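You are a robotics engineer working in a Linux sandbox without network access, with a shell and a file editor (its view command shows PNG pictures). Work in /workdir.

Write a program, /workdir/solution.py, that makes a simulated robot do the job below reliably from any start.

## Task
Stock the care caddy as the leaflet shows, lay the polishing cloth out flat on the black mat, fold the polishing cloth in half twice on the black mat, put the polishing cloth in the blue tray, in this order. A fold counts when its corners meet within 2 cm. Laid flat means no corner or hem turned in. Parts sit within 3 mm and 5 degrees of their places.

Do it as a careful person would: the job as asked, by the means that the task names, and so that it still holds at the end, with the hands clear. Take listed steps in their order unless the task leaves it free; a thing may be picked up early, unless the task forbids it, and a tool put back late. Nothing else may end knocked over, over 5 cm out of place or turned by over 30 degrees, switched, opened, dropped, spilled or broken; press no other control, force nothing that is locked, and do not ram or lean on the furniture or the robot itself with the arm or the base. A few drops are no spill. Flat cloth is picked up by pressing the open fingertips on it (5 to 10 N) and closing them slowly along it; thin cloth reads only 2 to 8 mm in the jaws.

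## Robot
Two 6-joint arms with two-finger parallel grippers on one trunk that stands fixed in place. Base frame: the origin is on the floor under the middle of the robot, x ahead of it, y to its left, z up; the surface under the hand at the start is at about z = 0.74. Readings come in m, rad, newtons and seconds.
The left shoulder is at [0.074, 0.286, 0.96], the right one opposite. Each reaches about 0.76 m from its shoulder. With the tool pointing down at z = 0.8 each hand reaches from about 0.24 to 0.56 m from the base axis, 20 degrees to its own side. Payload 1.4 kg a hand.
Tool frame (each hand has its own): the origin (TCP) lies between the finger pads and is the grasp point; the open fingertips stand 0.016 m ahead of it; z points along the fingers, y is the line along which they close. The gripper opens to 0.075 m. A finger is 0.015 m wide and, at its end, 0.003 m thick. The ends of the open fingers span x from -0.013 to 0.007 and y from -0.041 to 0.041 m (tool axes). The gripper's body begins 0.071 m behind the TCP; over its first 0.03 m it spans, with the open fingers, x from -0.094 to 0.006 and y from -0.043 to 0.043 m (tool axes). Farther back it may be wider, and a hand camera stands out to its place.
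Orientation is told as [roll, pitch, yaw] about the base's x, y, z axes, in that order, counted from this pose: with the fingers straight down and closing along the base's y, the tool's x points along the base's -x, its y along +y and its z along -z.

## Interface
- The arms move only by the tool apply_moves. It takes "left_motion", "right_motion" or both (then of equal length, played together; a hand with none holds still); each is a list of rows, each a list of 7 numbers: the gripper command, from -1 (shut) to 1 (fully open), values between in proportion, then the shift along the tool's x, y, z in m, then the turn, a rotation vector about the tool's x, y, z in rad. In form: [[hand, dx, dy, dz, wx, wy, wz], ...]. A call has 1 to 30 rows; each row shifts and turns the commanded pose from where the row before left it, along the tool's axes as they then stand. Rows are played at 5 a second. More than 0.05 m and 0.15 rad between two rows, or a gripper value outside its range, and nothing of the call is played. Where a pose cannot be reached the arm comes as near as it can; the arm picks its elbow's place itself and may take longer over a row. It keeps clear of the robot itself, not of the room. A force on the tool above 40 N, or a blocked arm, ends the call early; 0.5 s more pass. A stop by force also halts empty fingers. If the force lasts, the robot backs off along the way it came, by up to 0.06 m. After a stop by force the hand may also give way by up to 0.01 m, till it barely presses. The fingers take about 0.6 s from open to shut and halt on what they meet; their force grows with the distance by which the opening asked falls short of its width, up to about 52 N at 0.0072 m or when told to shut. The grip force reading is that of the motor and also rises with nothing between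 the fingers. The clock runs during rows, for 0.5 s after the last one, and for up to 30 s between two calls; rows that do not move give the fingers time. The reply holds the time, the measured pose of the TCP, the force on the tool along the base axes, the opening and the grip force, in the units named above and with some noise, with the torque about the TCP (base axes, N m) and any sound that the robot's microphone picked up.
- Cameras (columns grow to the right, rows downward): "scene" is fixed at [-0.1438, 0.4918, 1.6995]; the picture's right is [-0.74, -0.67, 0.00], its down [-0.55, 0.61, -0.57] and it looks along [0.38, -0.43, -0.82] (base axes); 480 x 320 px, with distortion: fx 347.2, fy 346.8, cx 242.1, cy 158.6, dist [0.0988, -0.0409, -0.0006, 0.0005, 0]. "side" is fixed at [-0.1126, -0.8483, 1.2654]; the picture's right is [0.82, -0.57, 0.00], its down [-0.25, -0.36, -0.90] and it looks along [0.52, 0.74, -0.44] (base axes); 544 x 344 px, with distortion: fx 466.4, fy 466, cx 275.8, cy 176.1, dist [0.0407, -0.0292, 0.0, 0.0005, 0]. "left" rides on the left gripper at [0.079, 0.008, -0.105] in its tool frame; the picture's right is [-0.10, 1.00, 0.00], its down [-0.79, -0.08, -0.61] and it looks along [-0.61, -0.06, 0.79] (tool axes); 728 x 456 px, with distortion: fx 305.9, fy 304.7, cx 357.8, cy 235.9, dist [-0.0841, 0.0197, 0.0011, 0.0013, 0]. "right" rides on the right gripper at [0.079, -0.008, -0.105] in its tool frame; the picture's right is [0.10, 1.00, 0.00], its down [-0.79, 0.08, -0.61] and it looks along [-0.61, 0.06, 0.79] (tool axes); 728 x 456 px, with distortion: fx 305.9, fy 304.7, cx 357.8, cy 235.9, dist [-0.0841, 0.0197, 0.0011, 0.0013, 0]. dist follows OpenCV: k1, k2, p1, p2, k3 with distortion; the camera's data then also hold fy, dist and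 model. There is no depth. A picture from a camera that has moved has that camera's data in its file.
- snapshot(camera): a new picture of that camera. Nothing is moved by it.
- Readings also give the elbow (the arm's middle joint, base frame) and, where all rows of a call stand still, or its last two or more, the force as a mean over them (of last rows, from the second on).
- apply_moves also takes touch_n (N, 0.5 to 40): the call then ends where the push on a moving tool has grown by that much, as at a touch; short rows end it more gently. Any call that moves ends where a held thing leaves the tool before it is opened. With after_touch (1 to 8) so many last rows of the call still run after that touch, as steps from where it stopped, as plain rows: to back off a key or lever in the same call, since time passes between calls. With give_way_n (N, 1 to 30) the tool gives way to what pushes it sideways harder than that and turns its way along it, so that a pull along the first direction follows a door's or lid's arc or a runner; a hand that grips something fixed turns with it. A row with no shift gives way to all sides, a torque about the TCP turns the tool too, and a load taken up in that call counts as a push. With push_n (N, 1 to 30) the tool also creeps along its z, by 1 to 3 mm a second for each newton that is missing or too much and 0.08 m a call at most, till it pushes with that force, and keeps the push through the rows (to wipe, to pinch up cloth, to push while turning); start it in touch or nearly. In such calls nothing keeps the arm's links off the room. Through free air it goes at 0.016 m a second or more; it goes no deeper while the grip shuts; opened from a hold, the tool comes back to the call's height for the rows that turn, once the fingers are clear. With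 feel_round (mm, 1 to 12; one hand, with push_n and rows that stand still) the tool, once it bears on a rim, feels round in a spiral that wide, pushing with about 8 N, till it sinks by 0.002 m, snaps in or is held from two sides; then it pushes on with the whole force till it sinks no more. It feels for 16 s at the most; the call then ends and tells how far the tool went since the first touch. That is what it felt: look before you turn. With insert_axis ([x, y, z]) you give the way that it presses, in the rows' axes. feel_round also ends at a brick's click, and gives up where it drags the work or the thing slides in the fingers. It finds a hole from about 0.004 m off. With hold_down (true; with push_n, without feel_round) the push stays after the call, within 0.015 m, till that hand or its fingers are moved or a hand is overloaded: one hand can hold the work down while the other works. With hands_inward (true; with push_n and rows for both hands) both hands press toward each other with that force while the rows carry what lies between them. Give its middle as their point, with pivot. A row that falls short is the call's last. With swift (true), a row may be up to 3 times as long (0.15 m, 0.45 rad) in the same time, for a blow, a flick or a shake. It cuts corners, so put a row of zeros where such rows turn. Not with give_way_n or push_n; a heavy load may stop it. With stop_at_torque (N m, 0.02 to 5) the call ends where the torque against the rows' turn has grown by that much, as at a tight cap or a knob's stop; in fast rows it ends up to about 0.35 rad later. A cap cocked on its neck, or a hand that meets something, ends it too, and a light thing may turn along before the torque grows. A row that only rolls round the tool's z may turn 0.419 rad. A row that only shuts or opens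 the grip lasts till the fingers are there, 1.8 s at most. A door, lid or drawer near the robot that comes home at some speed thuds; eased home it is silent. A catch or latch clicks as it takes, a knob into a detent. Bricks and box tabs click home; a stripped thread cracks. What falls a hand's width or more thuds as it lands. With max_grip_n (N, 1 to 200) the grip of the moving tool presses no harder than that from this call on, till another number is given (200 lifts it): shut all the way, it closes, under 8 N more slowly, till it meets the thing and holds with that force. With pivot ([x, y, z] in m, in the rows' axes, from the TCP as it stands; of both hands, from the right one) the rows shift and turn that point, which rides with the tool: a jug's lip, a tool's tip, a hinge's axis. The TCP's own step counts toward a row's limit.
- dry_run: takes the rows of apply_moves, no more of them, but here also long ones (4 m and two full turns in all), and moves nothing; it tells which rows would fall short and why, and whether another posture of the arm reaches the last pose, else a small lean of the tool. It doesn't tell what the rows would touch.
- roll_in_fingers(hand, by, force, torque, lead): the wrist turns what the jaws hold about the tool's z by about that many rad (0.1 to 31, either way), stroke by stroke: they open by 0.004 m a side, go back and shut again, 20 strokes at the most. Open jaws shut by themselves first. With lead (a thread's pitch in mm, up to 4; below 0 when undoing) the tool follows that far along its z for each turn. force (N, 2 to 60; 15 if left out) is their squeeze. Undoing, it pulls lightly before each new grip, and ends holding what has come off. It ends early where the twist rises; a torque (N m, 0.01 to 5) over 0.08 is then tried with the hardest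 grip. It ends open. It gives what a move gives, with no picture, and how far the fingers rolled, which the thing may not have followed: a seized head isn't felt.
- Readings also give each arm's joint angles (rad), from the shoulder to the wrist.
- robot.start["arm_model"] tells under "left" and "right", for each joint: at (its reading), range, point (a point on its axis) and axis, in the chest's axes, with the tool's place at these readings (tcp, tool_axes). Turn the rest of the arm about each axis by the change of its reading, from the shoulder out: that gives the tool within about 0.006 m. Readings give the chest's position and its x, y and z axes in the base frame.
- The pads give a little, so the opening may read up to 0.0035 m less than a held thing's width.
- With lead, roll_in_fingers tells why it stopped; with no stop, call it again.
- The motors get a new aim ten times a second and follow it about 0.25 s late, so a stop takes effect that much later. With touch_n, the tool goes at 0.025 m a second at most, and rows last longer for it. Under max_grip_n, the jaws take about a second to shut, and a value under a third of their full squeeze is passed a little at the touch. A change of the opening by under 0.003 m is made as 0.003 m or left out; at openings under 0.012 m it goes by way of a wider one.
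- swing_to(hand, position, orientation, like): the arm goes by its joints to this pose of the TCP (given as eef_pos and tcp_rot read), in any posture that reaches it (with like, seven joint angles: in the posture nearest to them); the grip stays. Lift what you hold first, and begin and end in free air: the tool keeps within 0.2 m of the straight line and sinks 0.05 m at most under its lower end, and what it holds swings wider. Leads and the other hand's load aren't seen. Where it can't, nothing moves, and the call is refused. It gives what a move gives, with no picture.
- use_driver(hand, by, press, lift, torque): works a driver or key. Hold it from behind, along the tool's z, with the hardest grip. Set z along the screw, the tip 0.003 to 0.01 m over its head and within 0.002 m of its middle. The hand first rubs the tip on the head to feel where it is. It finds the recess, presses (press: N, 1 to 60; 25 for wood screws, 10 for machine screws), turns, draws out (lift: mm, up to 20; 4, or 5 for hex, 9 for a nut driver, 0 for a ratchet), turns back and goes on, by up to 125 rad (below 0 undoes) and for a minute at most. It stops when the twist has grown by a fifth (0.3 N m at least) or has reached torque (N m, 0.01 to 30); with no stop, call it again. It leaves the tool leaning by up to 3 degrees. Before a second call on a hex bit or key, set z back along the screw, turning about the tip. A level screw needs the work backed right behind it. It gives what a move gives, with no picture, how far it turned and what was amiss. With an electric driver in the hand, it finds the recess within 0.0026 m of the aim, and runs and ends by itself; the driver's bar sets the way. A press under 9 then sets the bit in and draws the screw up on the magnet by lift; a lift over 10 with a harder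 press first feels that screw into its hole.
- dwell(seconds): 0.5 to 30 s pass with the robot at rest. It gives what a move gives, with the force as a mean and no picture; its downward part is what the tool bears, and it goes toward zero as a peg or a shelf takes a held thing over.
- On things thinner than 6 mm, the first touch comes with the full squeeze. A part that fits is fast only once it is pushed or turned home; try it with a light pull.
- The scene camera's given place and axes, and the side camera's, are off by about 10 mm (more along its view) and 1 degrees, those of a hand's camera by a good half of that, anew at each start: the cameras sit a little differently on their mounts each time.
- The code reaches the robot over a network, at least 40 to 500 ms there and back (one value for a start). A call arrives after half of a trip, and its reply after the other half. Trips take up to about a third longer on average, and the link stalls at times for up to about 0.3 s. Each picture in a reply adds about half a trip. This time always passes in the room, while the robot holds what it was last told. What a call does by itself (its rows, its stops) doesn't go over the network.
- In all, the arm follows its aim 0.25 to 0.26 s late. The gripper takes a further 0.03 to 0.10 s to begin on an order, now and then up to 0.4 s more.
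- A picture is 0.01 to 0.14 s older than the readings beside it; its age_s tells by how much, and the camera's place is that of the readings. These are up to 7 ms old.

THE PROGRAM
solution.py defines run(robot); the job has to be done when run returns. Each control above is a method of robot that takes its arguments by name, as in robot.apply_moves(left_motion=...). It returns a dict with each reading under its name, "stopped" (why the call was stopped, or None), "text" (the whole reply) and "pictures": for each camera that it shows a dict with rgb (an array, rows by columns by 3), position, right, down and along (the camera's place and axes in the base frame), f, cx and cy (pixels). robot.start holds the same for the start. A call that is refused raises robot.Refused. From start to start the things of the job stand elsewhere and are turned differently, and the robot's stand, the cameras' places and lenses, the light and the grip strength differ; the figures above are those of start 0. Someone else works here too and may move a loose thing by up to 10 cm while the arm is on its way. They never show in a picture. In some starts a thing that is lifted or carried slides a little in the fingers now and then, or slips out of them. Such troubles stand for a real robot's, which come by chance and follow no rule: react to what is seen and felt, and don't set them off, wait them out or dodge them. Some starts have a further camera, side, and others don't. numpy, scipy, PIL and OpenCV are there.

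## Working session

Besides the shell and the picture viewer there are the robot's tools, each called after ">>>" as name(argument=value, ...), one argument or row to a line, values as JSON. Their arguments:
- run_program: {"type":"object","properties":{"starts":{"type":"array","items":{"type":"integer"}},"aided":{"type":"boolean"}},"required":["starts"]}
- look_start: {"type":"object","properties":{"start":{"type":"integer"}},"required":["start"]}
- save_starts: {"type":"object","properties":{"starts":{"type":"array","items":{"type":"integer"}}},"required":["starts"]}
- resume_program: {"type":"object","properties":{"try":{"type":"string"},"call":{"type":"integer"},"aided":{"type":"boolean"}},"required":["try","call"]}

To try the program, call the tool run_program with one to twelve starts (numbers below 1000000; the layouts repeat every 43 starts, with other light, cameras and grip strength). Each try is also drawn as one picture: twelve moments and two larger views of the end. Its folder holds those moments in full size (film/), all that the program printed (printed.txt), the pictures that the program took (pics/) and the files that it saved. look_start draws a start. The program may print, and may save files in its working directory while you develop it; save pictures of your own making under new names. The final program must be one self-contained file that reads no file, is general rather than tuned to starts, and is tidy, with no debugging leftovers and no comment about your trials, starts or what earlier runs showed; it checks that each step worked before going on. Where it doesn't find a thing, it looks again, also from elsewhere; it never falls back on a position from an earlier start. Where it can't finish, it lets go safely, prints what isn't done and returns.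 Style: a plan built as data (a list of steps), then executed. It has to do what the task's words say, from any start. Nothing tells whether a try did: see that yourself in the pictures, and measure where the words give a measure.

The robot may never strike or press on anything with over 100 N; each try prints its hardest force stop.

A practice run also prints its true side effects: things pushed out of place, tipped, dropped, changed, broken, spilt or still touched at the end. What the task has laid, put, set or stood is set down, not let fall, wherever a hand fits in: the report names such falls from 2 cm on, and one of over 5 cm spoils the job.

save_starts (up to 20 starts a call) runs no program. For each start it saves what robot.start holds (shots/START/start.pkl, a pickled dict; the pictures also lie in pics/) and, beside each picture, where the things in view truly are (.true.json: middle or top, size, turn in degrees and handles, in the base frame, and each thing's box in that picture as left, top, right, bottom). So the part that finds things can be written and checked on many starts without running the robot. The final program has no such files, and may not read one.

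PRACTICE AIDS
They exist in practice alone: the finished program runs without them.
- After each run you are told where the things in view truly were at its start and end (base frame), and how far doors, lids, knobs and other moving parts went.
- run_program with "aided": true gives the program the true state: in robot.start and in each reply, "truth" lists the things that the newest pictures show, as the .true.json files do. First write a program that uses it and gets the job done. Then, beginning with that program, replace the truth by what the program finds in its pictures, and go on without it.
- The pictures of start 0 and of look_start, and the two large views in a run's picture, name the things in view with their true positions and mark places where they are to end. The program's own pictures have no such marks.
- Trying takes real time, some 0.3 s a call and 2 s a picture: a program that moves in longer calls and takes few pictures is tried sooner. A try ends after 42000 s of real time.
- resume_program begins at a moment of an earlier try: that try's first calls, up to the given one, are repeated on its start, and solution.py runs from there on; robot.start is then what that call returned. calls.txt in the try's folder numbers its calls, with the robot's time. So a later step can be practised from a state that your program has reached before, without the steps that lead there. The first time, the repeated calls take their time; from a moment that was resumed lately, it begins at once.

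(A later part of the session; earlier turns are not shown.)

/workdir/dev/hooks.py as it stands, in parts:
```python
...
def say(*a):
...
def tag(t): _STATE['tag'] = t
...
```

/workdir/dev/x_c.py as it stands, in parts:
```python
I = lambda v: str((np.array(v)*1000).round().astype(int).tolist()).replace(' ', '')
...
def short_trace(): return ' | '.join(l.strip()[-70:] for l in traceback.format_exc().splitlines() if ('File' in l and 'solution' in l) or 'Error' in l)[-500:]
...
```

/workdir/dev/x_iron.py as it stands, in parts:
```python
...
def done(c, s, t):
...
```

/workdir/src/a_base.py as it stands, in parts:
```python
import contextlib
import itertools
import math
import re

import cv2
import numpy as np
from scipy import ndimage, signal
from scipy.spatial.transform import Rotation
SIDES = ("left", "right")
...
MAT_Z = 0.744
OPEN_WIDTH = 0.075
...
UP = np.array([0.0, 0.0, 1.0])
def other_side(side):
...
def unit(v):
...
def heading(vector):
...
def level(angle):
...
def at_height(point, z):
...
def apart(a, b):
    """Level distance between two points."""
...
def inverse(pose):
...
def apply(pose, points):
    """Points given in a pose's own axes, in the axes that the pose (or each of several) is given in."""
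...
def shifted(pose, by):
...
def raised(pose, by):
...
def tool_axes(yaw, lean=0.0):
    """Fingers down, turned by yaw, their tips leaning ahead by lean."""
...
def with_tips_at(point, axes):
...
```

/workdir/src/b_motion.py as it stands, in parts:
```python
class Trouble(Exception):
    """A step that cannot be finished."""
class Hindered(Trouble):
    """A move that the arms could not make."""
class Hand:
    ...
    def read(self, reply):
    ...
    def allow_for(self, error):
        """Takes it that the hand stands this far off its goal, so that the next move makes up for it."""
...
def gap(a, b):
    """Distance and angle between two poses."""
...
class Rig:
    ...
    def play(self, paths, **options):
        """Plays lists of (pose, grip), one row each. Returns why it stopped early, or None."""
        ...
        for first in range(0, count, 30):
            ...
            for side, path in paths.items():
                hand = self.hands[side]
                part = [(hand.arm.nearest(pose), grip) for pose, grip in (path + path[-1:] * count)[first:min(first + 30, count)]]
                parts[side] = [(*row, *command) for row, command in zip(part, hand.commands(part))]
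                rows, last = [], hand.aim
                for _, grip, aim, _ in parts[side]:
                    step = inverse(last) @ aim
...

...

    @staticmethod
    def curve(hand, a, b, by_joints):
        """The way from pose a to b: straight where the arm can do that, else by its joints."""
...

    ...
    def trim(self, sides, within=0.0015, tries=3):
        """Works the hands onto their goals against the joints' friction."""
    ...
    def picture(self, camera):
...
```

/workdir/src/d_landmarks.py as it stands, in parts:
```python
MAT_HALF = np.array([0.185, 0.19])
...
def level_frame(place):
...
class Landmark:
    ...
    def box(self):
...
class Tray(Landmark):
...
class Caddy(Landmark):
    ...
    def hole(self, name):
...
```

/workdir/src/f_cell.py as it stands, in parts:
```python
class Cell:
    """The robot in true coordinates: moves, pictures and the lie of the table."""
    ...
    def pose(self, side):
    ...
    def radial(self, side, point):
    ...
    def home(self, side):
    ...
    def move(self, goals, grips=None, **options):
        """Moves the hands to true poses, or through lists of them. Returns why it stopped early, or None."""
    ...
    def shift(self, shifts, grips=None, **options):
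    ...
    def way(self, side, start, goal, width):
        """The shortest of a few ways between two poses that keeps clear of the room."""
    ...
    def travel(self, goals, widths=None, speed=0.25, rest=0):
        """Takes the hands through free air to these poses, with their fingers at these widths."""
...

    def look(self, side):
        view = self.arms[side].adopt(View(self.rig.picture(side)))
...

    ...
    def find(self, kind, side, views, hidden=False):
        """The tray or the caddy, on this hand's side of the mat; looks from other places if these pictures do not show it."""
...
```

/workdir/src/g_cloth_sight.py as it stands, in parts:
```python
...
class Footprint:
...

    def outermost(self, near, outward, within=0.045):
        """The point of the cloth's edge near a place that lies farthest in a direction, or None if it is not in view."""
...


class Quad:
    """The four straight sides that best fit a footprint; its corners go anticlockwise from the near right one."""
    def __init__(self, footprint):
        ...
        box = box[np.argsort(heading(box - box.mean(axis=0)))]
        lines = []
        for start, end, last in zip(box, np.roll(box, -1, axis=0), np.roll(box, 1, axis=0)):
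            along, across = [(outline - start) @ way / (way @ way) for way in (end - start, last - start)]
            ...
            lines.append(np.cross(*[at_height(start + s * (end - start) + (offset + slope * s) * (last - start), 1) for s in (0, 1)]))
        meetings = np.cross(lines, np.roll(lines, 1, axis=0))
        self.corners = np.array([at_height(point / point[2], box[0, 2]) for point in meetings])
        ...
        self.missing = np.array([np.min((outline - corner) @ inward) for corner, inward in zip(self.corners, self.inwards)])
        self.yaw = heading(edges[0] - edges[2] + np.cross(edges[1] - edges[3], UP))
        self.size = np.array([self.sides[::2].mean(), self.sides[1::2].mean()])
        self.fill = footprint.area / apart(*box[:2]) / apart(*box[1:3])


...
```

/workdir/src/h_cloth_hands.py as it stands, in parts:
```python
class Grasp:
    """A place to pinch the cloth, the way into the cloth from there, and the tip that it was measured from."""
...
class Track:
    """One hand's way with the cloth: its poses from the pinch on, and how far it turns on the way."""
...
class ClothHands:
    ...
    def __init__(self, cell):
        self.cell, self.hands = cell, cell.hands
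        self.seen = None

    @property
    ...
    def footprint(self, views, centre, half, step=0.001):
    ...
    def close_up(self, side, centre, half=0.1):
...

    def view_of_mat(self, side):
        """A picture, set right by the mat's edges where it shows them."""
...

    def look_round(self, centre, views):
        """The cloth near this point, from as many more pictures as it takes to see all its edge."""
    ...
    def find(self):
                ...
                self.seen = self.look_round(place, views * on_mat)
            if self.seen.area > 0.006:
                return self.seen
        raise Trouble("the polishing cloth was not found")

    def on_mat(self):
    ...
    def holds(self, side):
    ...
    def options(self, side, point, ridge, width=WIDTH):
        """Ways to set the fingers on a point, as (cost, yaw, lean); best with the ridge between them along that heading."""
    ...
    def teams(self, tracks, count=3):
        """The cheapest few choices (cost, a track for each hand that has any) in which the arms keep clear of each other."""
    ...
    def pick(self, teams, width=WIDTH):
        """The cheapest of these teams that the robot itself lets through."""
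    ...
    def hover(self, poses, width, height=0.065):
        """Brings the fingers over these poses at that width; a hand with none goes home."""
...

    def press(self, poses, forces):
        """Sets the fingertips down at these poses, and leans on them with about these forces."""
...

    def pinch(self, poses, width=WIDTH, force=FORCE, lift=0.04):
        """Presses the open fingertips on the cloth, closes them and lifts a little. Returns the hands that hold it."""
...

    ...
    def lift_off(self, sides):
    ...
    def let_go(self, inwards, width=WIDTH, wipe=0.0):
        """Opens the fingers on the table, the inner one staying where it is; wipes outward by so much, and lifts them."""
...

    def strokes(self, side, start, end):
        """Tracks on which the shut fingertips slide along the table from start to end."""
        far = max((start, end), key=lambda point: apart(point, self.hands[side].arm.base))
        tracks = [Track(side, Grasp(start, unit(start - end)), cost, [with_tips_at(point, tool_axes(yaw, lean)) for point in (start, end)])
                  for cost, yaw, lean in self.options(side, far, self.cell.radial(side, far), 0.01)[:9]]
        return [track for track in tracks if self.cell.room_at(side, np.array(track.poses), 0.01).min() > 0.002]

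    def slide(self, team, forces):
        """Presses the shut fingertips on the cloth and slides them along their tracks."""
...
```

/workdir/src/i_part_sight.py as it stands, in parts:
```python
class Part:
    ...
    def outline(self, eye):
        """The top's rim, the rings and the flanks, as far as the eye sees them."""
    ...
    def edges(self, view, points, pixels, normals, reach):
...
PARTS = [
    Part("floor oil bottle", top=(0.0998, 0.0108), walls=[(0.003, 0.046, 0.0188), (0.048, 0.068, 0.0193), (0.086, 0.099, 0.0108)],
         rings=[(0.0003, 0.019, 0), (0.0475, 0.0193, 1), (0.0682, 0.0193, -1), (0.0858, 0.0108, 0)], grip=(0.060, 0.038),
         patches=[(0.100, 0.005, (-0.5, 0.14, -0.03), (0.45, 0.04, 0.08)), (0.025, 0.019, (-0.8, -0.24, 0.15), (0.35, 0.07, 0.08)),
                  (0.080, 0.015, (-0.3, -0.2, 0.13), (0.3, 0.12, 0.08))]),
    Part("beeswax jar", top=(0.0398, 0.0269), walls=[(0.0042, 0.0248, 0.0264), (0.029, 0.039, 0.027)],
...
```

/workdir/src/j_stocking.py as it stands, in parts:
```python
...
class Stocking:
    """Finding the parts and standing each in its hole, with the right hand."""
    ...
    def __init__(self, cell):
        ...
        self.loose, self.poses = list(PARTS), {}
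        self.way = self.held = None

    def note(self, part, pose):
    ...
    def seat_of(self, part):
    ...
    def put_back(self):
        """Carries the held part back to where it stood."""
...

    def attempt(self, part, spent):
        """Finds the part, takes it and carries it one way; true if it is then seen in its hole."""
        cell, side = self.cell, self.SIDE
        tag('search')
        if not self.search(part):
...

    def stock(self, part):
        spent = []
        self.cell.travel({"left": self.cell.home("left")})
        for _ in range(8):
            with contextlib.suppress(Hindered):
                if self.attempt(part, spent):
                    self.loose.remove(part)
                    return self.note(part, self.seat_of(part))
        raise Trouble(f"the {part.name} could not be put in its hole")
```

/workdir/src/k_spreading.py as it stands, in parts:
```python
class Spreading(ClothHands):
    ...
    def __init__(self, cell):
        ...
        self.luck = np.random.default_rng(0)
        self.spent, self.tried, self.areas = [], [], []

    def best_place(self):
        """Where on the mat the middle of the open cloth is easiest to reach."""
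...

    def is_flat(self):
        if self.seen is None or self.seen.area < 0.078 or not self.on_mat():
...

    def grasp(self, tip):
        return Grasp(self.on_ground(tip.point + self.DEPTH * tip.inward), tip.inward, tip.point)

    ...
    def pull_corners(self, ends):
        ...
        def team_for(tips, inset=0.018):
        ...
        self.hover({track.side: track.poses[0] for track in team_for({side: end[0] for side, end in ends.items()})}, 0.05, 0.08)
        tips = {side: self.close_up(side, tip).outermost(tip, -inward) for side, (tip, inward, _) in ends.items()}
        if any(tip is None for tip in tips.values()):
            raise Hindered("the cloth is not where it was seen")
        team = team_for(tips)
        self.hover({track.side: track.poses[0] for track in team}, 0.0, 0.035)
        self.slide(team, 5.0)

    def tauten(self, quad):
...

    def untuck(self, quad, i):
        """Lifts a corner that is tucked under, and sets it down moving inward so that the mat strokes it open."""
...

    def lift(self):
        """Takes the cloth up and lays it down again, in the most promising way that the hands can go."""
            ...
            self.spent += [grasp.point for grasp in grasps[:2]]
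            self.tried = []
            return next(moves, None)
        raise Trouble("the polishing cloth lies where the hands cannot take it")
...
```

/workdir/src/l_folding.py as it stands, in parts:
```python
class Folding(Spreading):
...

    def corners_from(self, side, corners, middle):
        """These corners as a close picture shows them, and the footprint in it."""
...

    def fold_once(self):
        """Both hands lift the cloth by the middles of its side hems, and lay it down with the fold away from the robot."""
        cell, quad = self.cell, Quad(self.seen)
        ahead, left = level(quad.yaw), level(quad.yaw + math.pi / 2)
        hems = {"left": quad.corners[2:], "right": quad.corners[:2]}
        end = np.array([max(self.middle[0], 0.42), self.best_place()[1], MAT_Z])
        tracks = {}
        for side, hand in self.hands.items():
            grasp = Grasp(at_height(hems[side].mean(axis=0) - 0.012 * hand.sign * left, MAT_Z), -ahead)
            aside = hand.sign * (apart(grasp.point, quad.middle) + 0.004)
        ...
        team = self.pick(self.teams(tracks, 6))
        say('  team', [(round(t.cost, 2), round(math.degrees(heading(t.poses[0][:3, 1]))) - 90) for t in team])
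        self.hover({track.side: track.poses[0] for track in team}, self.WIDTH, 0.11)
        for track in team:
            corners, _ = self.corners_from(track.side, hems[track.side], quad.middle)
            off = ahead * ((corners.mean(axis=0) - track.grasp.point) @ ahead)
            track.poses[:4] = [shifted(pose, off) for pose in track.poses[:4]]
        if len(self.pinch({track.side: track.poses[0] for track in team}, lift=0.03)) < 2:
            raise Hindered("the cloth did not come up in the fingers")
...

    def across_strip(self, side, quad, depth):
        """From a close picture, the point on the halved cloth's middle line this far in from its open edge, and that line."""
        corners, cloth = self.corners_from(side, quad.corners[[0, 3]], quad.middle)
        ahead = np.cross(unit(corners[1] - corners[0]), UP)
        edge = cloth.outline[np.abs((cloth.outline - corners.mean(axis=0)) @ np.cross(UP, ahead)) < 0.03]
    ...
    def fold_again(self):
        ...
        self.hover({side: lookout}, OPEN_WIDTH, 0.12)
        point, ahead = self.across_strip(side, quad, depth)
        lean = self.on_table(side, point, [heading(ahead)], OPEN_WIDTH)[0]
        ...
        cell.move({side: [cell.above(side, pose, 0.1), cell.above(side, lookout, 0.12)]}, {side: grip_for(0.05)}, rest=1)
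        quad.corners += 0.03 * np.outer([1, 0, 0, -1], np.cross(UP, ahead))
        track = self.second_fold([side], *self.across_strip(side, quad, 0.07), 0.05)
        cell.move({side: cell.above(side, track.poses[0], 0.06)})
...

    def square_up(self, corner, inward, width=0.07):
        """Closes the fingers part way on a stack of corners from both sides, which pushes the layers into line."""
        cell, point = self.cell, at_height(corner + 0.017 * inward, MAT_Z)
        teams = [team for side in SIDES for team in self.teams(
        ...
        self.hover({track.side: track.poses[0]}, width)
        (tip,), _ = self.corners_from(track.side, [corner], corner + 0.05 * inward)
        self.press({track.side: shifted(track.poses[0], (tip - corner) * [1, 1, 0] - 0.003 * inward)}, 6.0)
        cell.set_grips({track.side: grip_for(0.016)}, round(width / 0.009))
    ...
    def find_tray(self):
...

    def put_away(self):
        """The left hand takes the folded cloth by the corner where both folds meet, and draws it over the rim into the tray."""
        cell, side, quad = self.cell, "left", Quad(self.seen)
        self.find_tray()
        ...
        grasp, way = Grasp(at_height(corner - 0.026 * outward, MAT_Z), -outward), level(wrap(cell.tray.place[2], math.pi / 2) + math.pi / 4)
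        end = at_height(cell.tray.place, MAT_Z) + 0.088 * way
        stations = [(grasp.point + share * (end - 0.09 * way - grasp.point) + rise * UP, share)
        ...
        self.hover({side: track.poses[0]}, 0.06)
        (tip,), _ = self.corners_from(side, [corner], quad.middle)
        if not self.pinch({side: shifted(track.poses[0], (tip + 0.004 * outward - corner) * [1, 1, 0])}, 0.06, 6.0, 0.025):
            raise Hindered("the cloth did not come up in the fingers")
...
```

View /workdir/view/a.png

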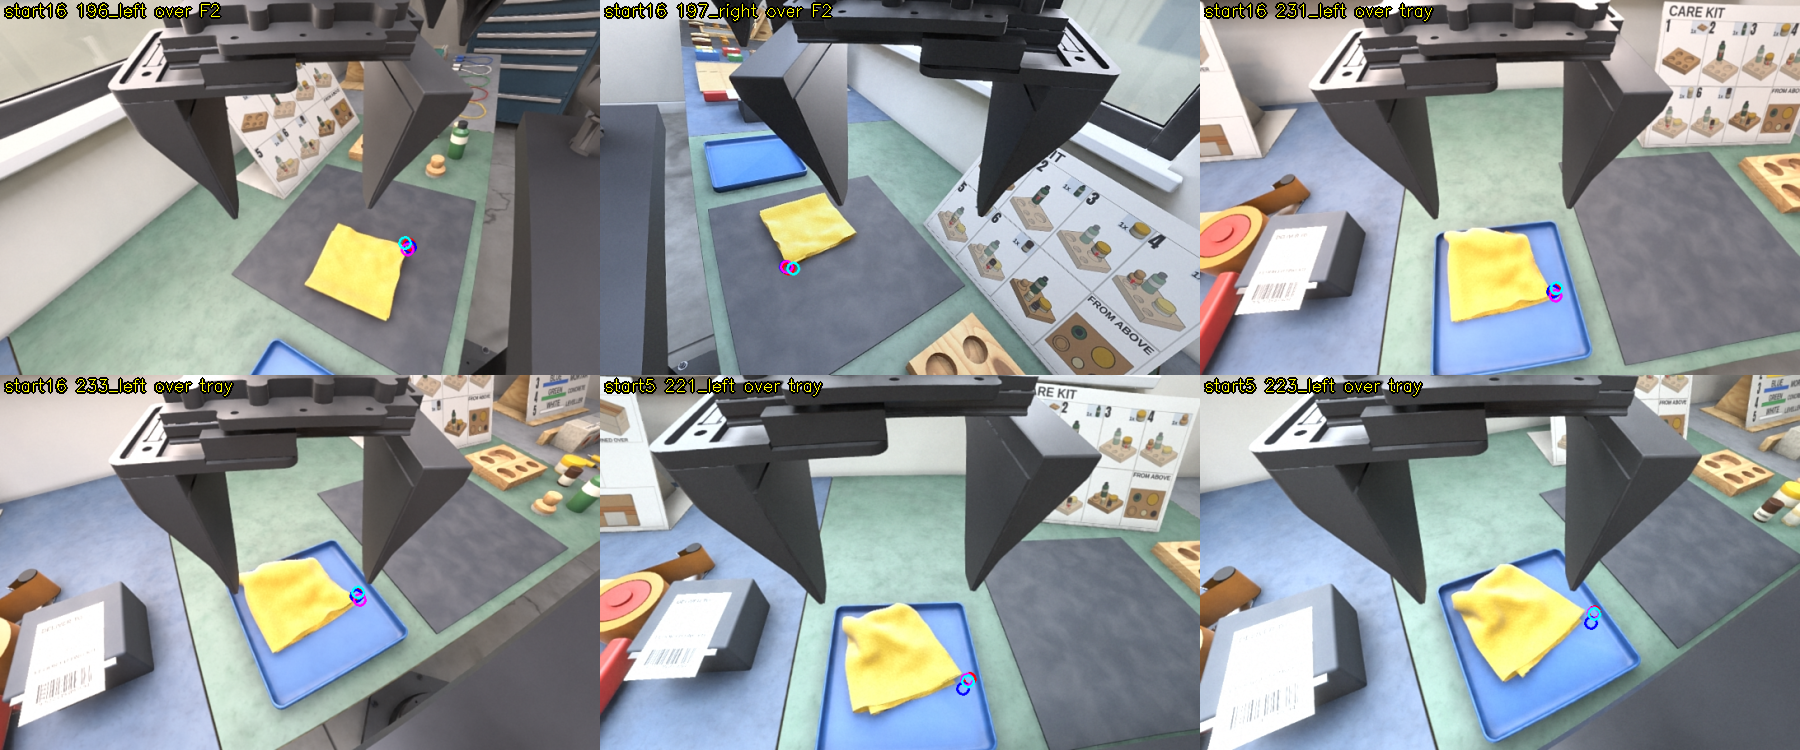

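```bash
cd /workdir && cp -r src bak_src_063 && python3 - <<'E'
def sub(path, old, new, n=1):
    s=open(path).read(); assert s.count(old)>=1, (path, old[:60]); assert n!=1 or s.count(old)==1, (path, old[:60], s.count(old)); open(path,'w').write(s.replace(old,new))
def between(path, a, b, new):
    s=open(path).read(); i=s.index(a); j=s.index(b, i) if b else len(s); open(path,'w').write(s[:i]+new+s[j:])
G,H,K,L,B='src/g_cloth_sight.py','src/h_cloth_hands.py','src/k_spreading.py','src/l_folding.py','src/b_motion.py'
sub(G,'''    def outermost(self''','''    def bluntness(self, near, inward, depth=0.01):
        """How much seems cut off the square corner near a place."""
        offsets = self.grid[self.mask] - near
        within = offsets[np.linalg.norm(offsets, axis=1) < 0.06] @ inward
        return np.sum(within < within.min() + depth) * self.step ** 2 / (2 * depth) - depth / 2 if len(within) else 0.06

    def outermost(self''')
between(G,"        lines = []\n        for start, end, last","        meetings =",'''        lines, self.dent = [], 0.0
        for start, end, last in zip(box, np.roll(box, -1, axis=0), np.roll(box, 1, axis=0)):
            along, across = [(outline - start) @ way / (way @ way) for way in (end - start, last - start)]
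            on_side = (np.abs(along - 0.5) < 0.36) & (across < 0.5)
            slope, offset = np.polyfit(along[on_side], across[on_side], 1) if on_side.sum() > 10 else (0, 0)
            lines.append(np.cross(*[at_height(start + s * (end - start) + (offset + slope * s) * (last - start), 1) for s in (0, 1)]))
            self.dent = max(self.dent, np.max((across - offset - slope * along)[on_side], initial=0) * apart(start, last))
''')
sub(G,'''        self.yaw = heading(edges[0]''','''        self.blunt = np.array([footprint.bluntness(corner, inward) for corner, inward in zip(self.corners, self.inwards)])
        self.yaw = heading(edges[0]''')
sub(G,'''        self.fill = footprint.area / apart(*box[:2]) / apart(*box[1:3])''','''        self.box = np.array([apart(*box[:2]), apart(*box[1:3])])
        self.fill = footprint.area / self.box.prod()''')

sub(B,'''                hand = self.hands[side]
                if np.linalg.norm(hand.goal[:3, 3] - hand.pose[:3, 3]) > within:
                    paths[side] = [(hand.goal, hand.grip)]
                    hand.allow_for(hand.pose[:3, 3] - hand.goal[:3, 3])''','''                hand = self.hands[side]
                error = hand.pose[:3, 3] - hand.goal[:3, 3]
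                if np.linalg.norm(error) > within and hand.force[2] < 5:
                    paths[side] = [(hand.goal, hand.grip)]
                    hand.allow_for(error)''')

between(H,"    def press(self","    def pinch(",'''    def approach(self, poses):
        """Brings the fingertips exactly over these poses, close above the cloth."""
        self.cell.move({side: [raised(pose, 0.018), raised(pose, 0.009)] for side, pose in poses.items()}, speed=0.12, rest=1)
        self.cell.rig.trim(list(poses))

    def press(self, poses, force):
        """Sets the fingertips down at these poses, and leans on them with about this force."""
        self.approach(poses)
        self.cell.move(poses, speed=0.12, rest=2)
        excess = {side: self.hands[side].force[2] - force for side in poses}
        self.cell.shift({side: np.clip(over / (1200 if over > 0 else 450), -0.012, 0.012) * UP for side, over in excess.items()}, rest=1)

    def touch(self, poses, force):
        """Lets the shut fingertips creep down at these poses till they bear on the cloth."""
        self.approach(poses)
        self.cell.move({side: raised(pose, 0.002) for side, pose in poses.items()}, speed=0.12)
        self.cell.rig.play({side: [(self.hands[side].goal, -1.0)] * 4 for side in poses}, push_n=force)

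''')
between(H,"    def slide(self",None,'''    def slide(self, team, force=4.0):
        """Presses the shut fingertips on the cloth and draws it along their tracks."""
        self.hover({track.side: track.poses[0] for track in team}, 0.0, 0.035)
        self.touch({track.side: track.poses[0] for track in team}, force)
        self.cell.shift({track.side: (track.poses[1] - track.poses[0])[:3, 3] for track in team}, speed=0.06, push_n=force)
        self.lift_off([track.side for track in team])

    def drag(self, sides, start, by):
        """One of these hands draws the cloth along from a point."""
        start = at_height(start, MAT_Z)
        self.slide(self.pick([team for side in sides for team in self.teams({side: self.strokes(side, start, start + by)})], 0.0))
''')

between(K,"    def is_flat(self)","    def grasp(self",'''    def doubtful(self, quad):
        """The corners that may be turned in."""
        return [i for i in np.argsort(-quad.blunt) if quad.missing[i] > 0.018 or i not in self.passed and max(quad.blunt[i], 0.6 * quad.missing[i]) > 0.0055]

    def is_flat(self):
        quad = self.quad
        return (self.seen.area > 0.078 and self.on_mat() and not self.doubtful(quad) and quad.sides.min() > 0.274 and quad.dent < 0.009
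                and abs(quad.yaw) < 0.25 and apart(quad.middle, self.best_place()) < 0.05)

''')
sub(K,"self.spent, self.tried, self.areas = [], [], []","self.spent, self.tried, self.areas, self.passed = [], [], [], set()")
sub(K,'''        team = team_for(tips)
        self.hover({track.side: track.poses[0] for track in team}, 0.0, 0.035)
        self.slide(team, 5.0)
''','''        self.slide(team_for(tips))
''')
between(K,"    def untuck(self","    def lift(self",'''    def inspect(self, side, corner, inward):
        """A corner's tip and how blunt it is, as seen from over the cloth, from where one that only stands up looks whole."""
        spot = corner + 0.075 * inward
        poses = [with_tips_at(spot, tool_axes(yaw, lean)) for _, yaw, lean in self.options(side, spot, heading(inward) + math.pi / 2) if level(yaw) @ inward < 0.3]
        track, = self.pick(self.teams({side: [Track(side, Grasp(spot, inward), 0.0, [pose]) for pose in poses]}), OPEN_WIDTH)
        self.hover({side: track.poses[0]}, OPEN_WIDTH, 0.075)
        cloth = self.close_up(side, corner)
        tip = cloth.outermost(corner + 0.01 * inward, -inward, 0.05)
        if tip is None:
            raise Hindered("the cloth is not where it was seen")
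        edge = cloth.outline[np.linalg.norm(cloth.outline - tip, axis=1) < 0.05]
        say('   blunt', round(1000 * cloth.bluntness(tip, inward), 1))
        return at_height(edge[(edge - tip) @ inward < 0.005].mean(axis=0), MAT_Z), cloth.bluntness(tip, inward)

    def skim(self, side, start, end, inward, rise):
        """Feels for the cloth at start, and passes the shut fingertips to end this high above it."""
        cell, hand = self.cell, self.hands[side]
        track, = self.pick(self.teams({side: self.strokes(side, start, end, heading(inward) + math.pi / 2)}), 0.0)
        self.hover({side: track.poses[0]}, 0.0, 0.035)
        self.touch({side: track.poses[0]}, 3.0)
        height = hand.pose[2, 3] + rise
        cell.shift({side: (rise + 0.003) * UP})
        for share in [0.0] + [1 / 7] * 7:
            cell.shift({side: share * (end - start) + 0.8 * (height - hand.pose[2, 3]) * UP}, speed=0.08)
        self.lift_off([side])

    def turn_out(self, quad, i):
        """Looks closely at a corner, and brushes it open if it is turned over."""
        side, corner, inward = self.CORNER_HANDS[i], at_height(quad.corners[i], MAT_Z), quad.inwards[i]
        for rise in (0.003, 0.0015, None):
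            tip, blunt = self.inspect(side, corner, inward)
            if blunt < 0.0065 and quad.missing[i] < 0.018 or blunt < 0.005:
                return self.passed.add(i)
            if rise:
                self.skim(side, tip + (max(blunt, quad.missing[i]) + 0.022) * inward, tip - (quad.missing[i] + 0.022) * inward, inward, rise)

    def scrape(self, quad, side):
        """Draws one side of the cloth out over the mat's edge and back, which strips out whatever is tucked under it."""
        ends = [i for i in range(4) if self.CORNER_HANDS[i] == side]
        out, hem = np.array([0.0, self.hands[side].sign, 0.0]), quad.corners[ends].mean(axis=0)
        tucked = np.clip(max(1.5 * quad.missing[ends].max(), self.SIDE_LENGTH - quad.sides[1::2].min()), 0.025, 0.06)
        run = MAT_HALF[1] - np.min((quad.corners[ends] - self.middle) @ out) + tucked + 0.012
        self.drag([side], hem - max(tucked + 0.025, run + (hem - self.middle) @ out - MAT_HALF[1] + 0.012) * out, run * out)
        self.drag([other_side(side)], 2 * quad.middle - hem + (run + 0.03) * out, -(run + (quad.middle - self.middle) @ out) * out)

    def remedies(self, quad):
        """What may be done for a nearly flat cloth without lifting it, best first."""
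        if self.seen.area < 0.062 or quad.fill < 0.86 or quad.missing.max() > 0.04 or abs(quad.yaw) > 0.4:
            return []
        turned = self.doubtful(quad)
        sides = sorted(SIDES, key=lambda side: -sum(quad.blunt[i] for i in range(4) if self.CORNER_HANDS[i] == side))
        narrow = quad.sides[1::2].min() < 0.268 and quad.size[0] > 0.265 or quad.dent > 0.009 and quad.sides.min() > 0.268
        hems = [(self.scrape, side) for side in sides if narrow]
        if self.seen.area < 0.072 or quad.sides.min() < 0.24:
            return hems
        corners = [(self.turn_out, i) for i in turned] + [(self.scrape, self.CORNER_HANDS[i]) for i in turned]
        first = corners + [(self.tauten,)] if quad.sides.min() > 0.265 else [(self.tauten,)] + corners
        return first + hems + first

    def dress(self):
        """Does the next of these that has not been tried since the cloth was laid; false if none is left."""
        remedies = self.remedies(self.quad)
        for place, remedy in enumerate(remedies):
            if self.tried.count(remedy) < remedies[:place + 1].count(remedy):
                self.tried.append(remedy)
                say('  act', remedy[0].__name__, remedy[1:])
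                remedy[0](self.quad, *remedy[1:])
                return True
        return False

''')
sub(K,"            self.tried = []\n","            self.tried, self.passed = [], set()\n")
sub(H,'''    def strokes(self, side, start, end):
        """Tracks on which the shut fingertips slide along the table from start to end."""''','''    def strokes(self, side, start, end, yaw=None):
        """Tracks on which the shut fingertips slide along the table from start to end, best at this yaw."""''')
sub(H,"self.options(side, far, self.cell.radial(side, far), 0.01)[:9]]","self.options(side, far, self.cell.radial(side, far) if yaw is None else yaw, 0.01)[:9]]")
sub(H,"        self.seen = None\n","        self.seen = self.quad = None\n")
sub(H,'''            if self.seen.area > 0.006:
                return self.seen
''','''            if self.seen.area > 0.006:
                self.quad = Quad(self.seen)
                return
''')
E
grep -n "def \|^class" src/d_landmarks.py src/i_part_sight.py | head -70; sed -n 1,60p src/d_landmarks.py; cat dev/x_smoke.py dev/fake.py
```

```text
src/d_landmarks.py:14:def circle(count):
src/d_landmarks.py:19:def rectangle(half, z, count):
src/d_landmarks.py:27:def level_frame(place):
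src/d_landmarks.py:31:def level_grid(place, half, step, z):
src/d_landmarks.py:37:def yellowness(rgb):
src/d_landmarks.py:42:def coolness(rgb):
src/d_landmarks.py:47:def warmth(rgb):
src/d_landmarks.py:52:def red_root(rgb):
src/d_landmarks.py:56:class Landmark:
src/d_landmarks.py:59:    def __init__(self, place):
src/d_landmarks.py:62:    def outline(self, eye):
src/d_landmarks.py:67:    def rise(self, view, pixels, normals, reach):
src/d_landmarks.py:71:    def box(self):
src/d_landmarks.py:75:class Mat(Landmark):
src/d_landmarks.py:78:    def edges(self, view, points, pixels, normals, reach):
src/d_landmarks.py:83:class Tray(Landmark):
src/d_landmarks.py:86:    def edges(self, view, points, pixels, normals, reach):
src/d_landmarks.py:90:class Caddy(Landmark):
src/d_landmarks.py:95:    def hole(self, name):
src/d_landmarks.py:98:    def outline(self, eye):
src/d_landmarks.py:105:    def edges(self, view, points, pixels, normals, reach):
src/d_landmarks.py:110:def match_rectangle(view, kind, centre, window, widest_turn=15):
src/d_landmarks.py:134:def match_leaflet(views, mat):
src/d_landmarks.py:152:def guesses(*spans):
src/d_landmarks.py:158:def match_outline(view, shape, seen_from, reaches, spread, hidden=False, starts=None):
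src/d_landmarks.py:164:    def outline(six):
src/d_landmarks.py:171:    def promise(six):
src/d_landmarks.py:188:        def misses(x):
src/d_landmarks.py:198:def sight(view, landmark, place, reaches, spread, hidden=False, starts=None):
src/d_landmarks.py:204:def locate(view, kind, centre, window, widest_turn=15, hidden=False):
src/i_part_sight.py:3:class Part:
src/i_part_sight.py:12:    def __init__(self, name, top, walls, rings, grip, patches):
src/i_part_sight.py:21:    def post(self, pose):
src/i_part_sight.py:24:    def corners(self):
src/i_part_sight.py:27:    def shows(self, points, eye, margin):
src/i_part_sight.py:34:    def outline(self, eye):
src/i_part_sight.py:48:    def edges(self, view, points, pixels, normals, reach):
src/i_part_sight.py:54:    def oddness(self, view, poses, count=9):
src/i_part_sight.py:69:    def contrast(self, view, poses):
src/i_part_sight.py:78:    def match(self, view, pose, reaches, spread, hidden=False, starts=None):
src/i_part_sight.py:85:    def tumbled(self, view, centre, half):
src/i_part_sight.py:99:    def settle(self, view, pose):
src/i_part_sight.py:105:    def candidates(self, view, centre, half, count):
src/i_part_sight.py:121:def root_colours(rgb):
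src/i_part_sight.py:125:def tints(rgb):


MAT_HALF = np.array([0.185, 0.19])
CADDY_HALF = np.array([0.068, 0.088])
CADDY_Z = 0.766
LEAFLET_WIDTH = 0.42
# The leaflet's plan: each part's hole as (x, y, radius) from the caddy's middle, x away from the robot.
HOLES = {"floor oil bottle": (0.028, 0.045, 0.0197), "beeswax jar": (0.026, -0.034, 0.0277),
         "felt buffer": (-0.036, 0.054, 0.0227), "light stain pot": (-0.040, -0.008, 0.0157),
         "dark stain pot": (-0.040, -0.060, 0.0157)}
HOLE_DEPTH = 0.014


def circle(count):
    angles = np.linspace(0, 2 * math.pi, count, endpoint=False)
    return np.column_stack([np.cos(angles), np.sin(angles), np.zeros(count)])


def rectangle(half, z, count):
    """Points round a level rectangle, with tangents and outward directions."""
    corners = np.column_stack([np.array([[1, 1], [-1, 1], [-1, -1], [1, -1]]) * half, np.full(4, z)])
    sides = list(zip(corners, np.roll(corners, -1, axis=0)))
    tangents = np.repeat([unit(b - a) for a, b in sides], count, axis=0)
    return np.vstack([along_line(a, b, count) for a, b in sides]), tangents, np.cross(tangents, UP)


def level_frame(place):
    return frame(rot([0, 0, place[2]]), [place[0], place[1], 0])


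def level_grid(place, half, step, z):
    """A grid on a level plane round a place (x, y, turn); rows run along its x."""
    x, y = np.meshgrid(*[np.arange(-round(h / step), round(h / step) + 1) * step for h in half], indexing="ij")
    return apply(level_frame(place), np.stack([x, y, np.full_like(x, z)], -1))


def yellowness(rgb):
    logs = log_colours(rgb)
    return 0.5 * (logs[..., 0] + logs[..., 1]) - logs[..., 2]


def coolness(rgb):
    logs = log_colours(rgb, 1.0)
    return 0.5 * (logs[..., 1] + logs[..., 2]) - logs[..., 0]


def warmth(rgb):
    logs = log_colours(rgb)
    return logs[..., 0] - logs[..., 2]


def red_root(rgb):
    return np.sqrt(cv2.GaussianBlur(rgb[..., 0].astype(np.float32), (0, 0), 0.7))


class Landmark:
    """A flat box on the table, at a place (x, y, turn); its surround is the higher in some measure of colour."""

    def __init__(self, place):
        self.place = np.array(place, float)
def run(robot):
    import warnings; warnings.simplefilter('ignore')
    robot = Spy(robot); c = Cell(robot); tag('survey')
    m = np.array(TR('black mat')['top']); c.mat = Mat(np.array([m[0], m[1], 0.0])); t = TR('blue tray'); say(m, t['centre'] if 'centre' in t else t['top'])
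    tp = t.get('centre', t.get('top')); c.tray = Tray(np.array([tp[0], tp[1], math.radians(t.get('yaw_deg', 0))])); c.room.things['tray'] = Rim(*c.tray.box())
    t = TR('care caddy'); tp = t.get('centre', t.get('top')); c.caddy = Caddy(np.array([tp[0], tp[1], 0.0])); c.room.things['caddy'] = Block(*c.caddy.box())
    h = Folding(c); h.find_tray = lambda: None
    def lay(mid, half, yaw=0.0, cut=None):
        k = np.array(mid[:2]) + (np.array([[-1,-1,0],[1,-1,0],[1,1,0],[-1,1,0]])*[*half,0] @ rot(-yaw*UP))[:, :2]
        if cut is not None: k = np.roll(k, -cut, 0); k = np.vstack([k[0]+0.12*(k[3]-k[0]), k[0]+0.12*(k[1]-k[0]), k[1:]])
        _STATE['fake'] = k; h.find()
    def t(name, f):
        t0 = time.process_time(); s0 = _STATE['t']
        try: f(); say('ok', name, f'cpu {time.process_time()-t0:.1f} sim {_STATE["t"]-s0:.0f}')
        except Hindered as e: say('HINDERED', name, e)
        except Exception: say('ERROR', name, short_trace())
    b = h.best_place()
    lay(m+[0.16,0.36,0], (0.06,0.08), 0.4); t('drape', h.spread)
    lay(b, (0.1415,0.1415), 0.05); say('flat', h.is_flat()); t('fold1', h.fold_once)
    lay(b+[0.02,0.01,0], (0.139,0.139), 0.1); t('tauten', lambda: h.tauten(Quad(h.seen)))
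    for i in range(4):
        lay(b, (0.1415,0.1415), 0.05, i); q = Quad(h.seen); t(f'untuck{i}', lambda: h.untuck(q, i)); t(f'turn{i}', lambda: h.turn_out(q, i))
    ex = max(m[0], 0.42)
    lay([ex-0.06, b[1]], (0.074,0.145), 0.03); p0 = h.pinch
    def p1(*a, **k):
        _STATE['fake'] = np.array([ex-0.06, b[1]]) + np.array([[-1,-1],[1,-1],[1,1],[-1,1]])*[0.074,0.115]; h.pinch = p0; return p0(*a, **k)
    h.pinch = p1; t('fold2', h.fold_again); h.pinch = p0
    lay([ex-0.06, m[1]+0.03], (0.075,0.075), 0.03); q = Quad(h.seen); t('square', lambda: h.square_up(q.corners[0], q.inwards[0])); t('put', h.put_away)
"""kinematic stand-in for the robot, to catch slips in the code before a real run"""
import sys,pickle,json,glob,os,numpy as np,importlib.util
s=int(sys.argv[1]); os.makedirs(f'/tmp/fake/start{s}',exist_ok=True); os.chdir(f'/tmp/fake/start{s}')
sp=importlib.util.spec_from_file_location('solution','/workdir/solution.py'); S=importlib.util.module_from_spec(sp); sys.modules['solution']=S; sp.loader.exec_module(S)
st=pickle.load(open(f'/workdir/shots/{s}/start.pkl','rb')); th={}
for f in glob.glob(f'/workdir/shots/{s}/pics/*.true.json'):
    for t in json.load(open(f))['things']: th[t['name']]=t
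st['truth']=list(th.values())
class R:
    Refused=RuntimeError; start=st
    def __init__(s):
        s.K={k:S.Kinematics(st,k) for k in S.SIDES}; s.p={k:s.K[k].first for k in S.SIDES}; s.q={k:s.K[k].solve(s.p[k]) for k in S.SIDES}; s.r=dict(st); s.t=0
        for k in S.SIDES: s.K[k].range[2,0]=0.38
    def apply_moves(s,**kw):
        for k in S.SIDES:
            for row in kw.get(k+'_motion',[]):
                assert np.linalg.norm(row[1:4])<=0.05 and np.linalg.norm(row[4:])<=0.15 and abs(row[0])<=1,row
                s.p[k]=s.p[k]@S.nudge(np.array(row[1:])); q=s.K[k].solve(s.p[k])
                if not s.K[k].allows(q): print('unreachable row',k,s.p[k][:3,3].round(3),q.round(2),S._STATE['calls'])
                else: s.q[k]=q
                s.r[k+'_gripper_width']=max(0.003,(row[0]+1)/2*0.075)
            s.r[k+'_eef_pos']=s.p[k][:3,3]; s.r[k+'_tcp_rot']=S.Rotation.from_matrix(s.p[k][:3,:3]@S.FINGERS_DOWN).as_euler('xyz'); s.r[k+'_joint angles']=np.insert(s.q[k],2,0)
        s.t+=0.6+0.2*max(len(v) for k,v in kw.items() if 'motion' in k); s.r['t']=round(s.t,1); s.r.pop('arm_model',None)
        return dict(s.r)
    def snapshot(s,camera):
        pic=dict(st['pictures'].get(camera,st['pictures']['scene']))
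        if camera in S.SIDES:
            v=S.View(pic); v.pose=s.p[camera]@S.inverse(s.K[camera].first)@v.told
            pic.update(position=v.pose[:3,3],right=v.pose[:3,0],down=v.pose[:3,1],along=v.pose[:3,2])
            if not hasattr(s,'rays'): s.rays=v.local_rays(np.stack(np.meshgrid(np.arange(v.width),np.arange(v.height)),-1))
            r=s.rays@v.pose[:3,:3].T; P=v.pose[:3,3]+r*((0.744-v.pose[2,3])/np.minimum(r[...,2:],-1e-6))
            im=np.zeros((v.height,v.width,3),np.uint8); im[:]=(110,150,120); m=np.array(th['black mat']['top'])
            im[(abs(P-m)[...,:2]<S.MAT_HALF).all(-1)]=(110,110,115)
            if S._STATE.get('fake') is not None:
                k=np.array(S._STATE['fake']); im[np.all([np.cross(b-a,P[...,:2]-a)>0 for a,b in zip(k,np.roll(k,-1,0))],axis=0)]=(240,200,90)
            elif S._STATE.get('tag')!='survey':
                im[(abs(P-m)[...,:2]<[0.11,0.14]).all(-1)]=(240,200,90); im[(abs(P-th['polishing cloth']['centre'])[...,:2]<0.06).all(-1)]=(240,200,90)
            pic['rgb']=im
            if str(S._STATE.get('tag')).startswith('over'): S._STATE['truth']['polishing cloth']['own_corners']=(m+np.array([[1,1,0],[1,-1,0],[-1,-1,0],[-1,1,0]])*[0.11,0.14,0]).round(3).tolist()
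        return dict(pictures={camera:pic},stopped=None)
    def dry_run(s,**kw): return dict(text='all rows can be reached')
S.run(R()); print(open('log.txt').read()[-int(sys.argv[2]) if len(sys.argv)>2 else -1200:])
```

```bash
cd /workdir && python3 - <<'E'
def sub(path, old, new, n=1):
    s=open(path).read(); assert s.count(old)>=1, (path, old[:60]); assert n!=1 or s.count(old)==1, (path, old[:60], s.count(old)); open(path,'w').write(s.replace(old,new))
def between(path, a, b, new):
    s=open(path).read(); i=s.index(a); j=s.index(b, i) if b else len(s); open(path,'w').write(s[:i]+new+s[j:])
G,H,K,L,B,J='src/g_cloth_sight.py','src/h_cloth_hands.py','src/k_spreading.py','src/l_folding.py','src/b_motion.py','src/j_stocking.py'
between(L,"    def corners_from(","    def fold_once(",'''    def is_halved(self):
        quad = self.quad
        return self.on_mat() and quad.fill > 0.95 and 0.135 < quad.box.min() < 0.156 and 0.275 < quad.size[1] < 0.3

    def is_bundle(self):
        """Whether the cloth has about the shape that two folds give it."""
        return 0.015 < self.seen.area < 0.024 and self.quad.fill > 0.78 and self.quad.box.max() < 0.18

    def is_quartered(self):
        return self.is_bundle() and self.on_mat() and self.quad.fill > 0.92 and self.quad.box.max() < 0.153

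    def in_tray_axes(self, points):
        return apply(inverse(level_frame(self.cell.tray.place)), points)[..., :2]

    def is_over_tray(self):
        return self.is_bundle() and np.abs(self.in_tray_axes(self.seen.middle)).max() < 0.07

    def is_in_tray(self):
        return self.is_bundle() and np.abs(self.in_tray_axes(self.seen.outline)).max() < Tray.half[0] + 0.003

    @staticmethod
    def tip_in(cloth, near, outward, within=0.045):
        tip = cloth.outermost(near, outward, within)
        if tip is None:
            raise Hindered("the cloth is not where it was seen")
        return tip

    def hem_middle(self, side, ends):
        """The middle of the hem between these two corners, from a close picture."""
        quad = self.quad
        cloth = self.close_up(side, quad.middle, 0.24)
        tips = [self.tip_in(cloth, quad.corners[i], -quad.inwards[i]) for i in ends]
        meetings = [cloth.corner(tip, quad.inwards[i]) for tip, i in zip(tips, ends)]
        corners = np.array([tip if meeting is None else meeting for tip, meeting in zip(tips, meetings)])
        say('   hem', side, I(corners - quad.corners[ends]), I(np.array(tips) - corners), I(apart(*corners)))
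        across = np.cross(UP, unit(corners[1] - corners[0]))
        beside = cloth.outline[np.linalg.norm(cloth.outline - corners.mean(axis=0), axis=1) < 0.03] - corners.mean(axis=0)
        return corners.mean(axis=0) + (np.median(beside @ across) if len(beside) else 0.0) * across

''')
between(L,"        cell, quad = self.cell, Quad(self.seen)\n        ahead, left","        end = np.array([max(self.middle[0], 0.42)",'''        quad = self.quad
        ahead, left = level(quad.yaw), level(quad.yaw + math.pi / 2)
        ends = {"left": [2, 3], "right": [0, 1]}
        hems = {side: quad.corners[ends[side]].mean(axis=0) for side in SIDES}
''')
sub(L,"hems[side].mean(axis=0) - 0.012 * hand.sign * left","hems[side] - 0.014 * hand.sign * left")
sub(L,"        say('  team', [(round(t.cost, 2), round(math.degrees(heading(t.poses[0][:3, 1]))) - 90) for t in team])\n","")
between(L,"            corners, _ = self.corners_from(track.side, hems","        if len(self.pinch(",'''            off = (self.hem_middle(track.side, ends[track.side]) - hems[track.side]) * [1, 1, 0]
            track.poses = [shifted(pose, off) for pose in track.poses]
''')
between(L,"    def across_strip(","        ahead = np.cross(unit(corners[1]",'''    def across_strip(self, side, depth):
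        """From a close picture, the point on the halved cloth's middle line this far in from its open edge, and that line."""
        cloth = self.close_up(side, self.quad.middle, 0.24)
        corners = np.array([self.tip_in(cloth, self.quad.middle, -self.quad.inwards[i], 0.2) for i in (0, 3)])
        say('   strip', I(corners - self.quad.corners[[0, 3]]), I(apart(*corners)))
''')
sub(L,"cell, quad = self.cell, Quad(self.seen)\n        depth","cell, quad = self.cell, self.quad\n        depth")
sub(L,"self.across_strip(side, quad, depth)","self.across_strip(side, depth)")
sub(L,"        quad.corners += 0.03 * np.outer([1, 0, 0, -1], np.cross(UP, ahead))\n","")
sub(L,"self.across_strip(side, quad, 0.07)","self.across_strip(side, 0.07)")
sub(L,'''    def square_up(self, corner, inward, width=0.07):
        """Closes the fingers part way on a stack of corners from both sides, which pushes the layers into line."""
        cell, point''','''    def square_up(self, width=0.07):
        """Closes the fingers part way on the stack of corners from both sides, which pushes the layers into line."""
        corner, inward = self.quad.corners[0], self.quad.inwards[0]
        cell, point''')
sub(L,"        (tip,), _ = self.corners_from(track.side, [corner], corner + 0.05 * inward)\n","        tip = self.tip_in(self.close_up(track.side, corner), corner, -inward)\n")
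sub(L,'''    def put_away(self):''','''    def find_in_tray(self):
        view = self.find_tray()
        self.seen = self.look_round(at_height(self.cell.tray.place, MAT_Z), [view])
        if self.seen.area < 0.006 or not self.seen.free.all():
            return self.find()
        self.quad = Quad(self.seen)

    def centre_in_tray(self):
        middle = at_height(self.cell.tray.place, MAT_Z)
        off = (self.seen.middle - middle) * [1, 1, 0]
        self.drag(["left"], self.seen.middle - 0.035 * unit(off), -off)

    def put_away(self):''')
sub(L,'cell, side, quad = self.cell, "left", Quad(self.seen)','cell, side, quad = self.cell, "left", self.quad')
sub(L,"end = at_height(cell.tray.place, MAT_Z) + 0.088 * way","end = at_height(cell.tray.place, MAT_Z) + 0.073 * way + 0.012 * np.cross(UP, way)")
sub(L,"        (tip,), _ = self.corners_from(side, [corner], quad.middle)\n","        tip = self.tip_in(self.close_up(side, corner), corner, outward)\n")
sub(K,'''        tip = cloth.outermost(corner + 0.01 * inward, -inward, 0.05)
        if tip is None:
            raise Hindered("the cloth is not where it was seen")
''','''        tip = self.tip_in(cloth, corner + 0.01 * inward, -inward, 0.05)
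''')
sub(K,'''        tips = {side: self.close_up(side, tip).outermost(tip, -inward) for side, (tip, inward, _) in ends.items()}
        if any(tip is None for tip in tips.values()):
            raise Hindered("the cloth is not where it was seen")
        self.slide(team_for(tips))''','''        self.slide(team_for({side: self.tip_in(self.close_up(side, tip), tip, -inward) for side, (tip, inward, _) in ends.items()}))''')
s=open(L).read(); i=s.index("    @staticmethod\n    def tip_in"); j=s.index("    def hem_middle"); t=s[i:j]; open(L,'w').write(s[:i]+s[j:])
sub(H,"    def view_of_mat(self",t+"    def view_of_mat(self")

sub(J,"        self.way = self.held = None\n","        self.spent = {part: [] for part in PARTS}\n        self.way = self.held = None\n")
sub(J,'''    def attempt(self, part, spent):
        """Finds the part, takes it and carries it one way; true if it is then seen in its hole."""
        cell, side = self.cell, self.SIDE
''','''    def attempt(self, part):
        """Finds the part, takes it and carries it one way; true if it is then seen in its hole."""
        cell, side, spent = self.cell, self.SIDE, self.spent[part]
''')
between(J,"    def stock(self",None,'''    def stock(self, part):
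        self.cell.travel({"left": self.cell.home("left")})
        if self.attempt(part):
            self.loose.remove(part)
            self.note(part, self.seat_of(part))

    def has_stocked(self, part):
        return part not in self.loose

    def put_down(self):
        if self.way and self.holds():
            self.put_back()
            self.let_go(self.way.opening)
''')
sub('src/f_cell.py',"    def look(self, side):",'''    def withdraw(self):
        self.travel({side: self.home(side) for side in SIDES}, dict.fromkeys(SIDES, OPEN_WIDTH))

    def is_withdrawn(self):
        return all(gap(self.pose(side), self.home(side))[0] < 0.04 for side in SIDES)

    def look(self, side):''')
open('src/m_plan.py','w').write('''

def always():
    return True


@dataclasses.dataclass
class Step:
    """A step of the job. Each try does the first of its actions whose condition holds, and then looks."""

    name: str
    actions: list
    done: Callable
    tries: int
    look: Callable = always
    put_down: Callable = always
    fall_back: "Step" = None


def make_plan(cell):
    stocking, cloth = Stocking(cell), Folding(cell)
    flat = Step("lay the polishing cloth out flat on the black mat", [(always, cloth.spread)],
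                cloth.is_flat, 32, cloth.find, cloth.put_down)
    return [
        Step("find the black mat, the care caddy and the blue tray", [(always, cell.survey)], lambda: cell.caddy is not None, 2),
        *[Step(f"stand the {part.name} in its hole in the care caddy", [(always, partial(stocking.stock, part))],
               partial(stocking.has_stocked, part), 9, put_down=stocking.put_down) for part in PARTS],
        Step("find the polishing cloth", [(always, cloth.find)], lambda: cloth.quad is not None, 2),
        flat,
        Step("fold the polishing cloth in half", [(cloth.is_flat, cloth.fold_once)],
             cloth.is_halved, 2, cloth.find, cloth.put_down, flat),
        Step("fold the polishing cloth in half again", [(cloth.is_halved, cloth.fold_again), (cloth.is_bundle, cloth.square_up)],
             cloth.is_quartered, 4, cloth.find, cloth.put_down, flat),
        Step("put the polishing cloth in the blue tray", [(cloth.is_over_tray, cloth.centre_in_tray), (cloth.is_bundle, cloth.put_away)],
             cloth.is_in_tray, 4, cloth.find_in_tray, cloth.put_down, flat),
        Step("draw the hands clear", [(always, cell.withdraw)], cell.is_withdrawn, 2),
    ]


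def carry_out(step, mishaps):
    """Tries a step till it is seen to be done; true if it is."""
    for _ in range(step.tries):
        action = next((action for applies, action in step.actions if applies()), None)
        if step.done() or action is None:
            break
        begin(step)
        try:
            action()
        except mishaps as mishap:
            print(f"{step.name}: {mishap}"); say('MISHAP', mishap, short_trace() if not isinstance(mishap, Trouble) else '')
            step.put_down()
        tag('over'); step.look(); after(step)
    return step.done()


def run(robot):
    cell = Cell(robot)
    plan, mishaps = make_plan(cell), (Trouble, robot.Refused, ValueError, IndexError)
    index, fresh_starts = first_step(plan), 4
    try:
        while index < len(plan):
            step = plan[index]
            if carry_out(step, mishaps):
                index += 1
            elif step.fall_back and fresh_starts:
                index, fresh_starts = plan.index(step.fall_back), fresh_starts - 1; say('FALL BACK')
            else:
                raise Trouble("a step could not be finished")
    except mishaps as mishap:
        print(f"Stopped, since {mishap}. Not done: " + "; ".join(step.name for step in plan[index:-1])); say('STOPPED', mishap, short_trace())
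        with contextlib.suppress(*mishaps):
            plan[index].put_down()
            cell.withdraw()
''')
sub('src/a_base.py',"import contextlib\nimport itertools\nimport math\nimport re\n","import contextlib\nimport dataclasses\nimport itertools\nimport math\nimport re\nfrom functools import partial\nfrom typing import Callable\n")
E
sed -n 56,108p src/d_landmarks.py
```

```text
class Landmark:
    """A flat box on the table, at a place (x, y, turn); its surround is the higher in some measure of colour."""

    def __init__(self, place):
        self.place = np.array(place, float)

    def outline(self, eye):
        points, tangents, outward = rectangle(self.half, self.z, 45)
        points[np.sum((eye - points) * outward, axis=1) > 0, 2] = TABLE_Z
        return points, tangents, outward

    def rise(self, view, pixels, normals, reach):
        values = profiles(view.cached(type(self).surround), pixels, normals, reach)
        return np.gradient(ndimage.gaussian_filter1d(values, 1.5 if reach > 4 else 0.6, axis=1), axis=1)

    def box(self):
        return frame(rot(self.place[2] * UP), at_height(self.place, (self.z + TABLE_Z) / 2)), (*self.half, (self.z - TABLE_Z) / 2)


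class Mat(Landmark):
    name, half, z, surround, contrast = "black mat", MAT_HALF, MAT_Z, greenness, 0.12

    def edges(self, view, points, pixels, normals, reach):
        tinted = np.abs(profiles(view.cached(yellowness), pixels, normals, reach)) > 0.45
        return self.rise(view, pixels, normals, reach) * ~ndimage.maximum_filter1d(tinted, 7, axis=1) / (0.01 if reach > 4 else 0.014)


class Tray(Landmark):
    name, half, z, surround, contrast = "blue tray", np.array([0.1025, 0.1025]), 0.760, warmth, 0.4

    def edges(self, view, points, pixels, normals, reach):
        return self.rise(view, pixels, normals, reach) / 0.04


class Caddy(Landmark):
    """Its top face is redder than its holes, its sides and the table."""

    name, half, z, surround, contrast = "caddy", CADDY_HALF, CADDY_Z, coolness, 0.3

    def hole(self, name):
        return apply(level_frame(self.place), [*HOLES[name][:2], self.z])

    def outline(self, eye):
        pieces = [rectangle(self.half, self.z, 30)]
        ring = circle(28)
        for x, y, radius in HOLES.values():
            pieces.append(([x, y, self.z] + radius * ring, np.cross(ring, UP), -ring))
        return [np.vstack(column) for column in zip(*pieces)]

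    def edges(self, view, points, pixels, normals, reach):
        red = profiles(view.cached(red_root), pixels, normals, reach)
        return -np.gradient(ndimage.gaussian_filter1d(red, 1.0 if reach > 4 else 0.3, axis=1), axis=1) / 0.16
```

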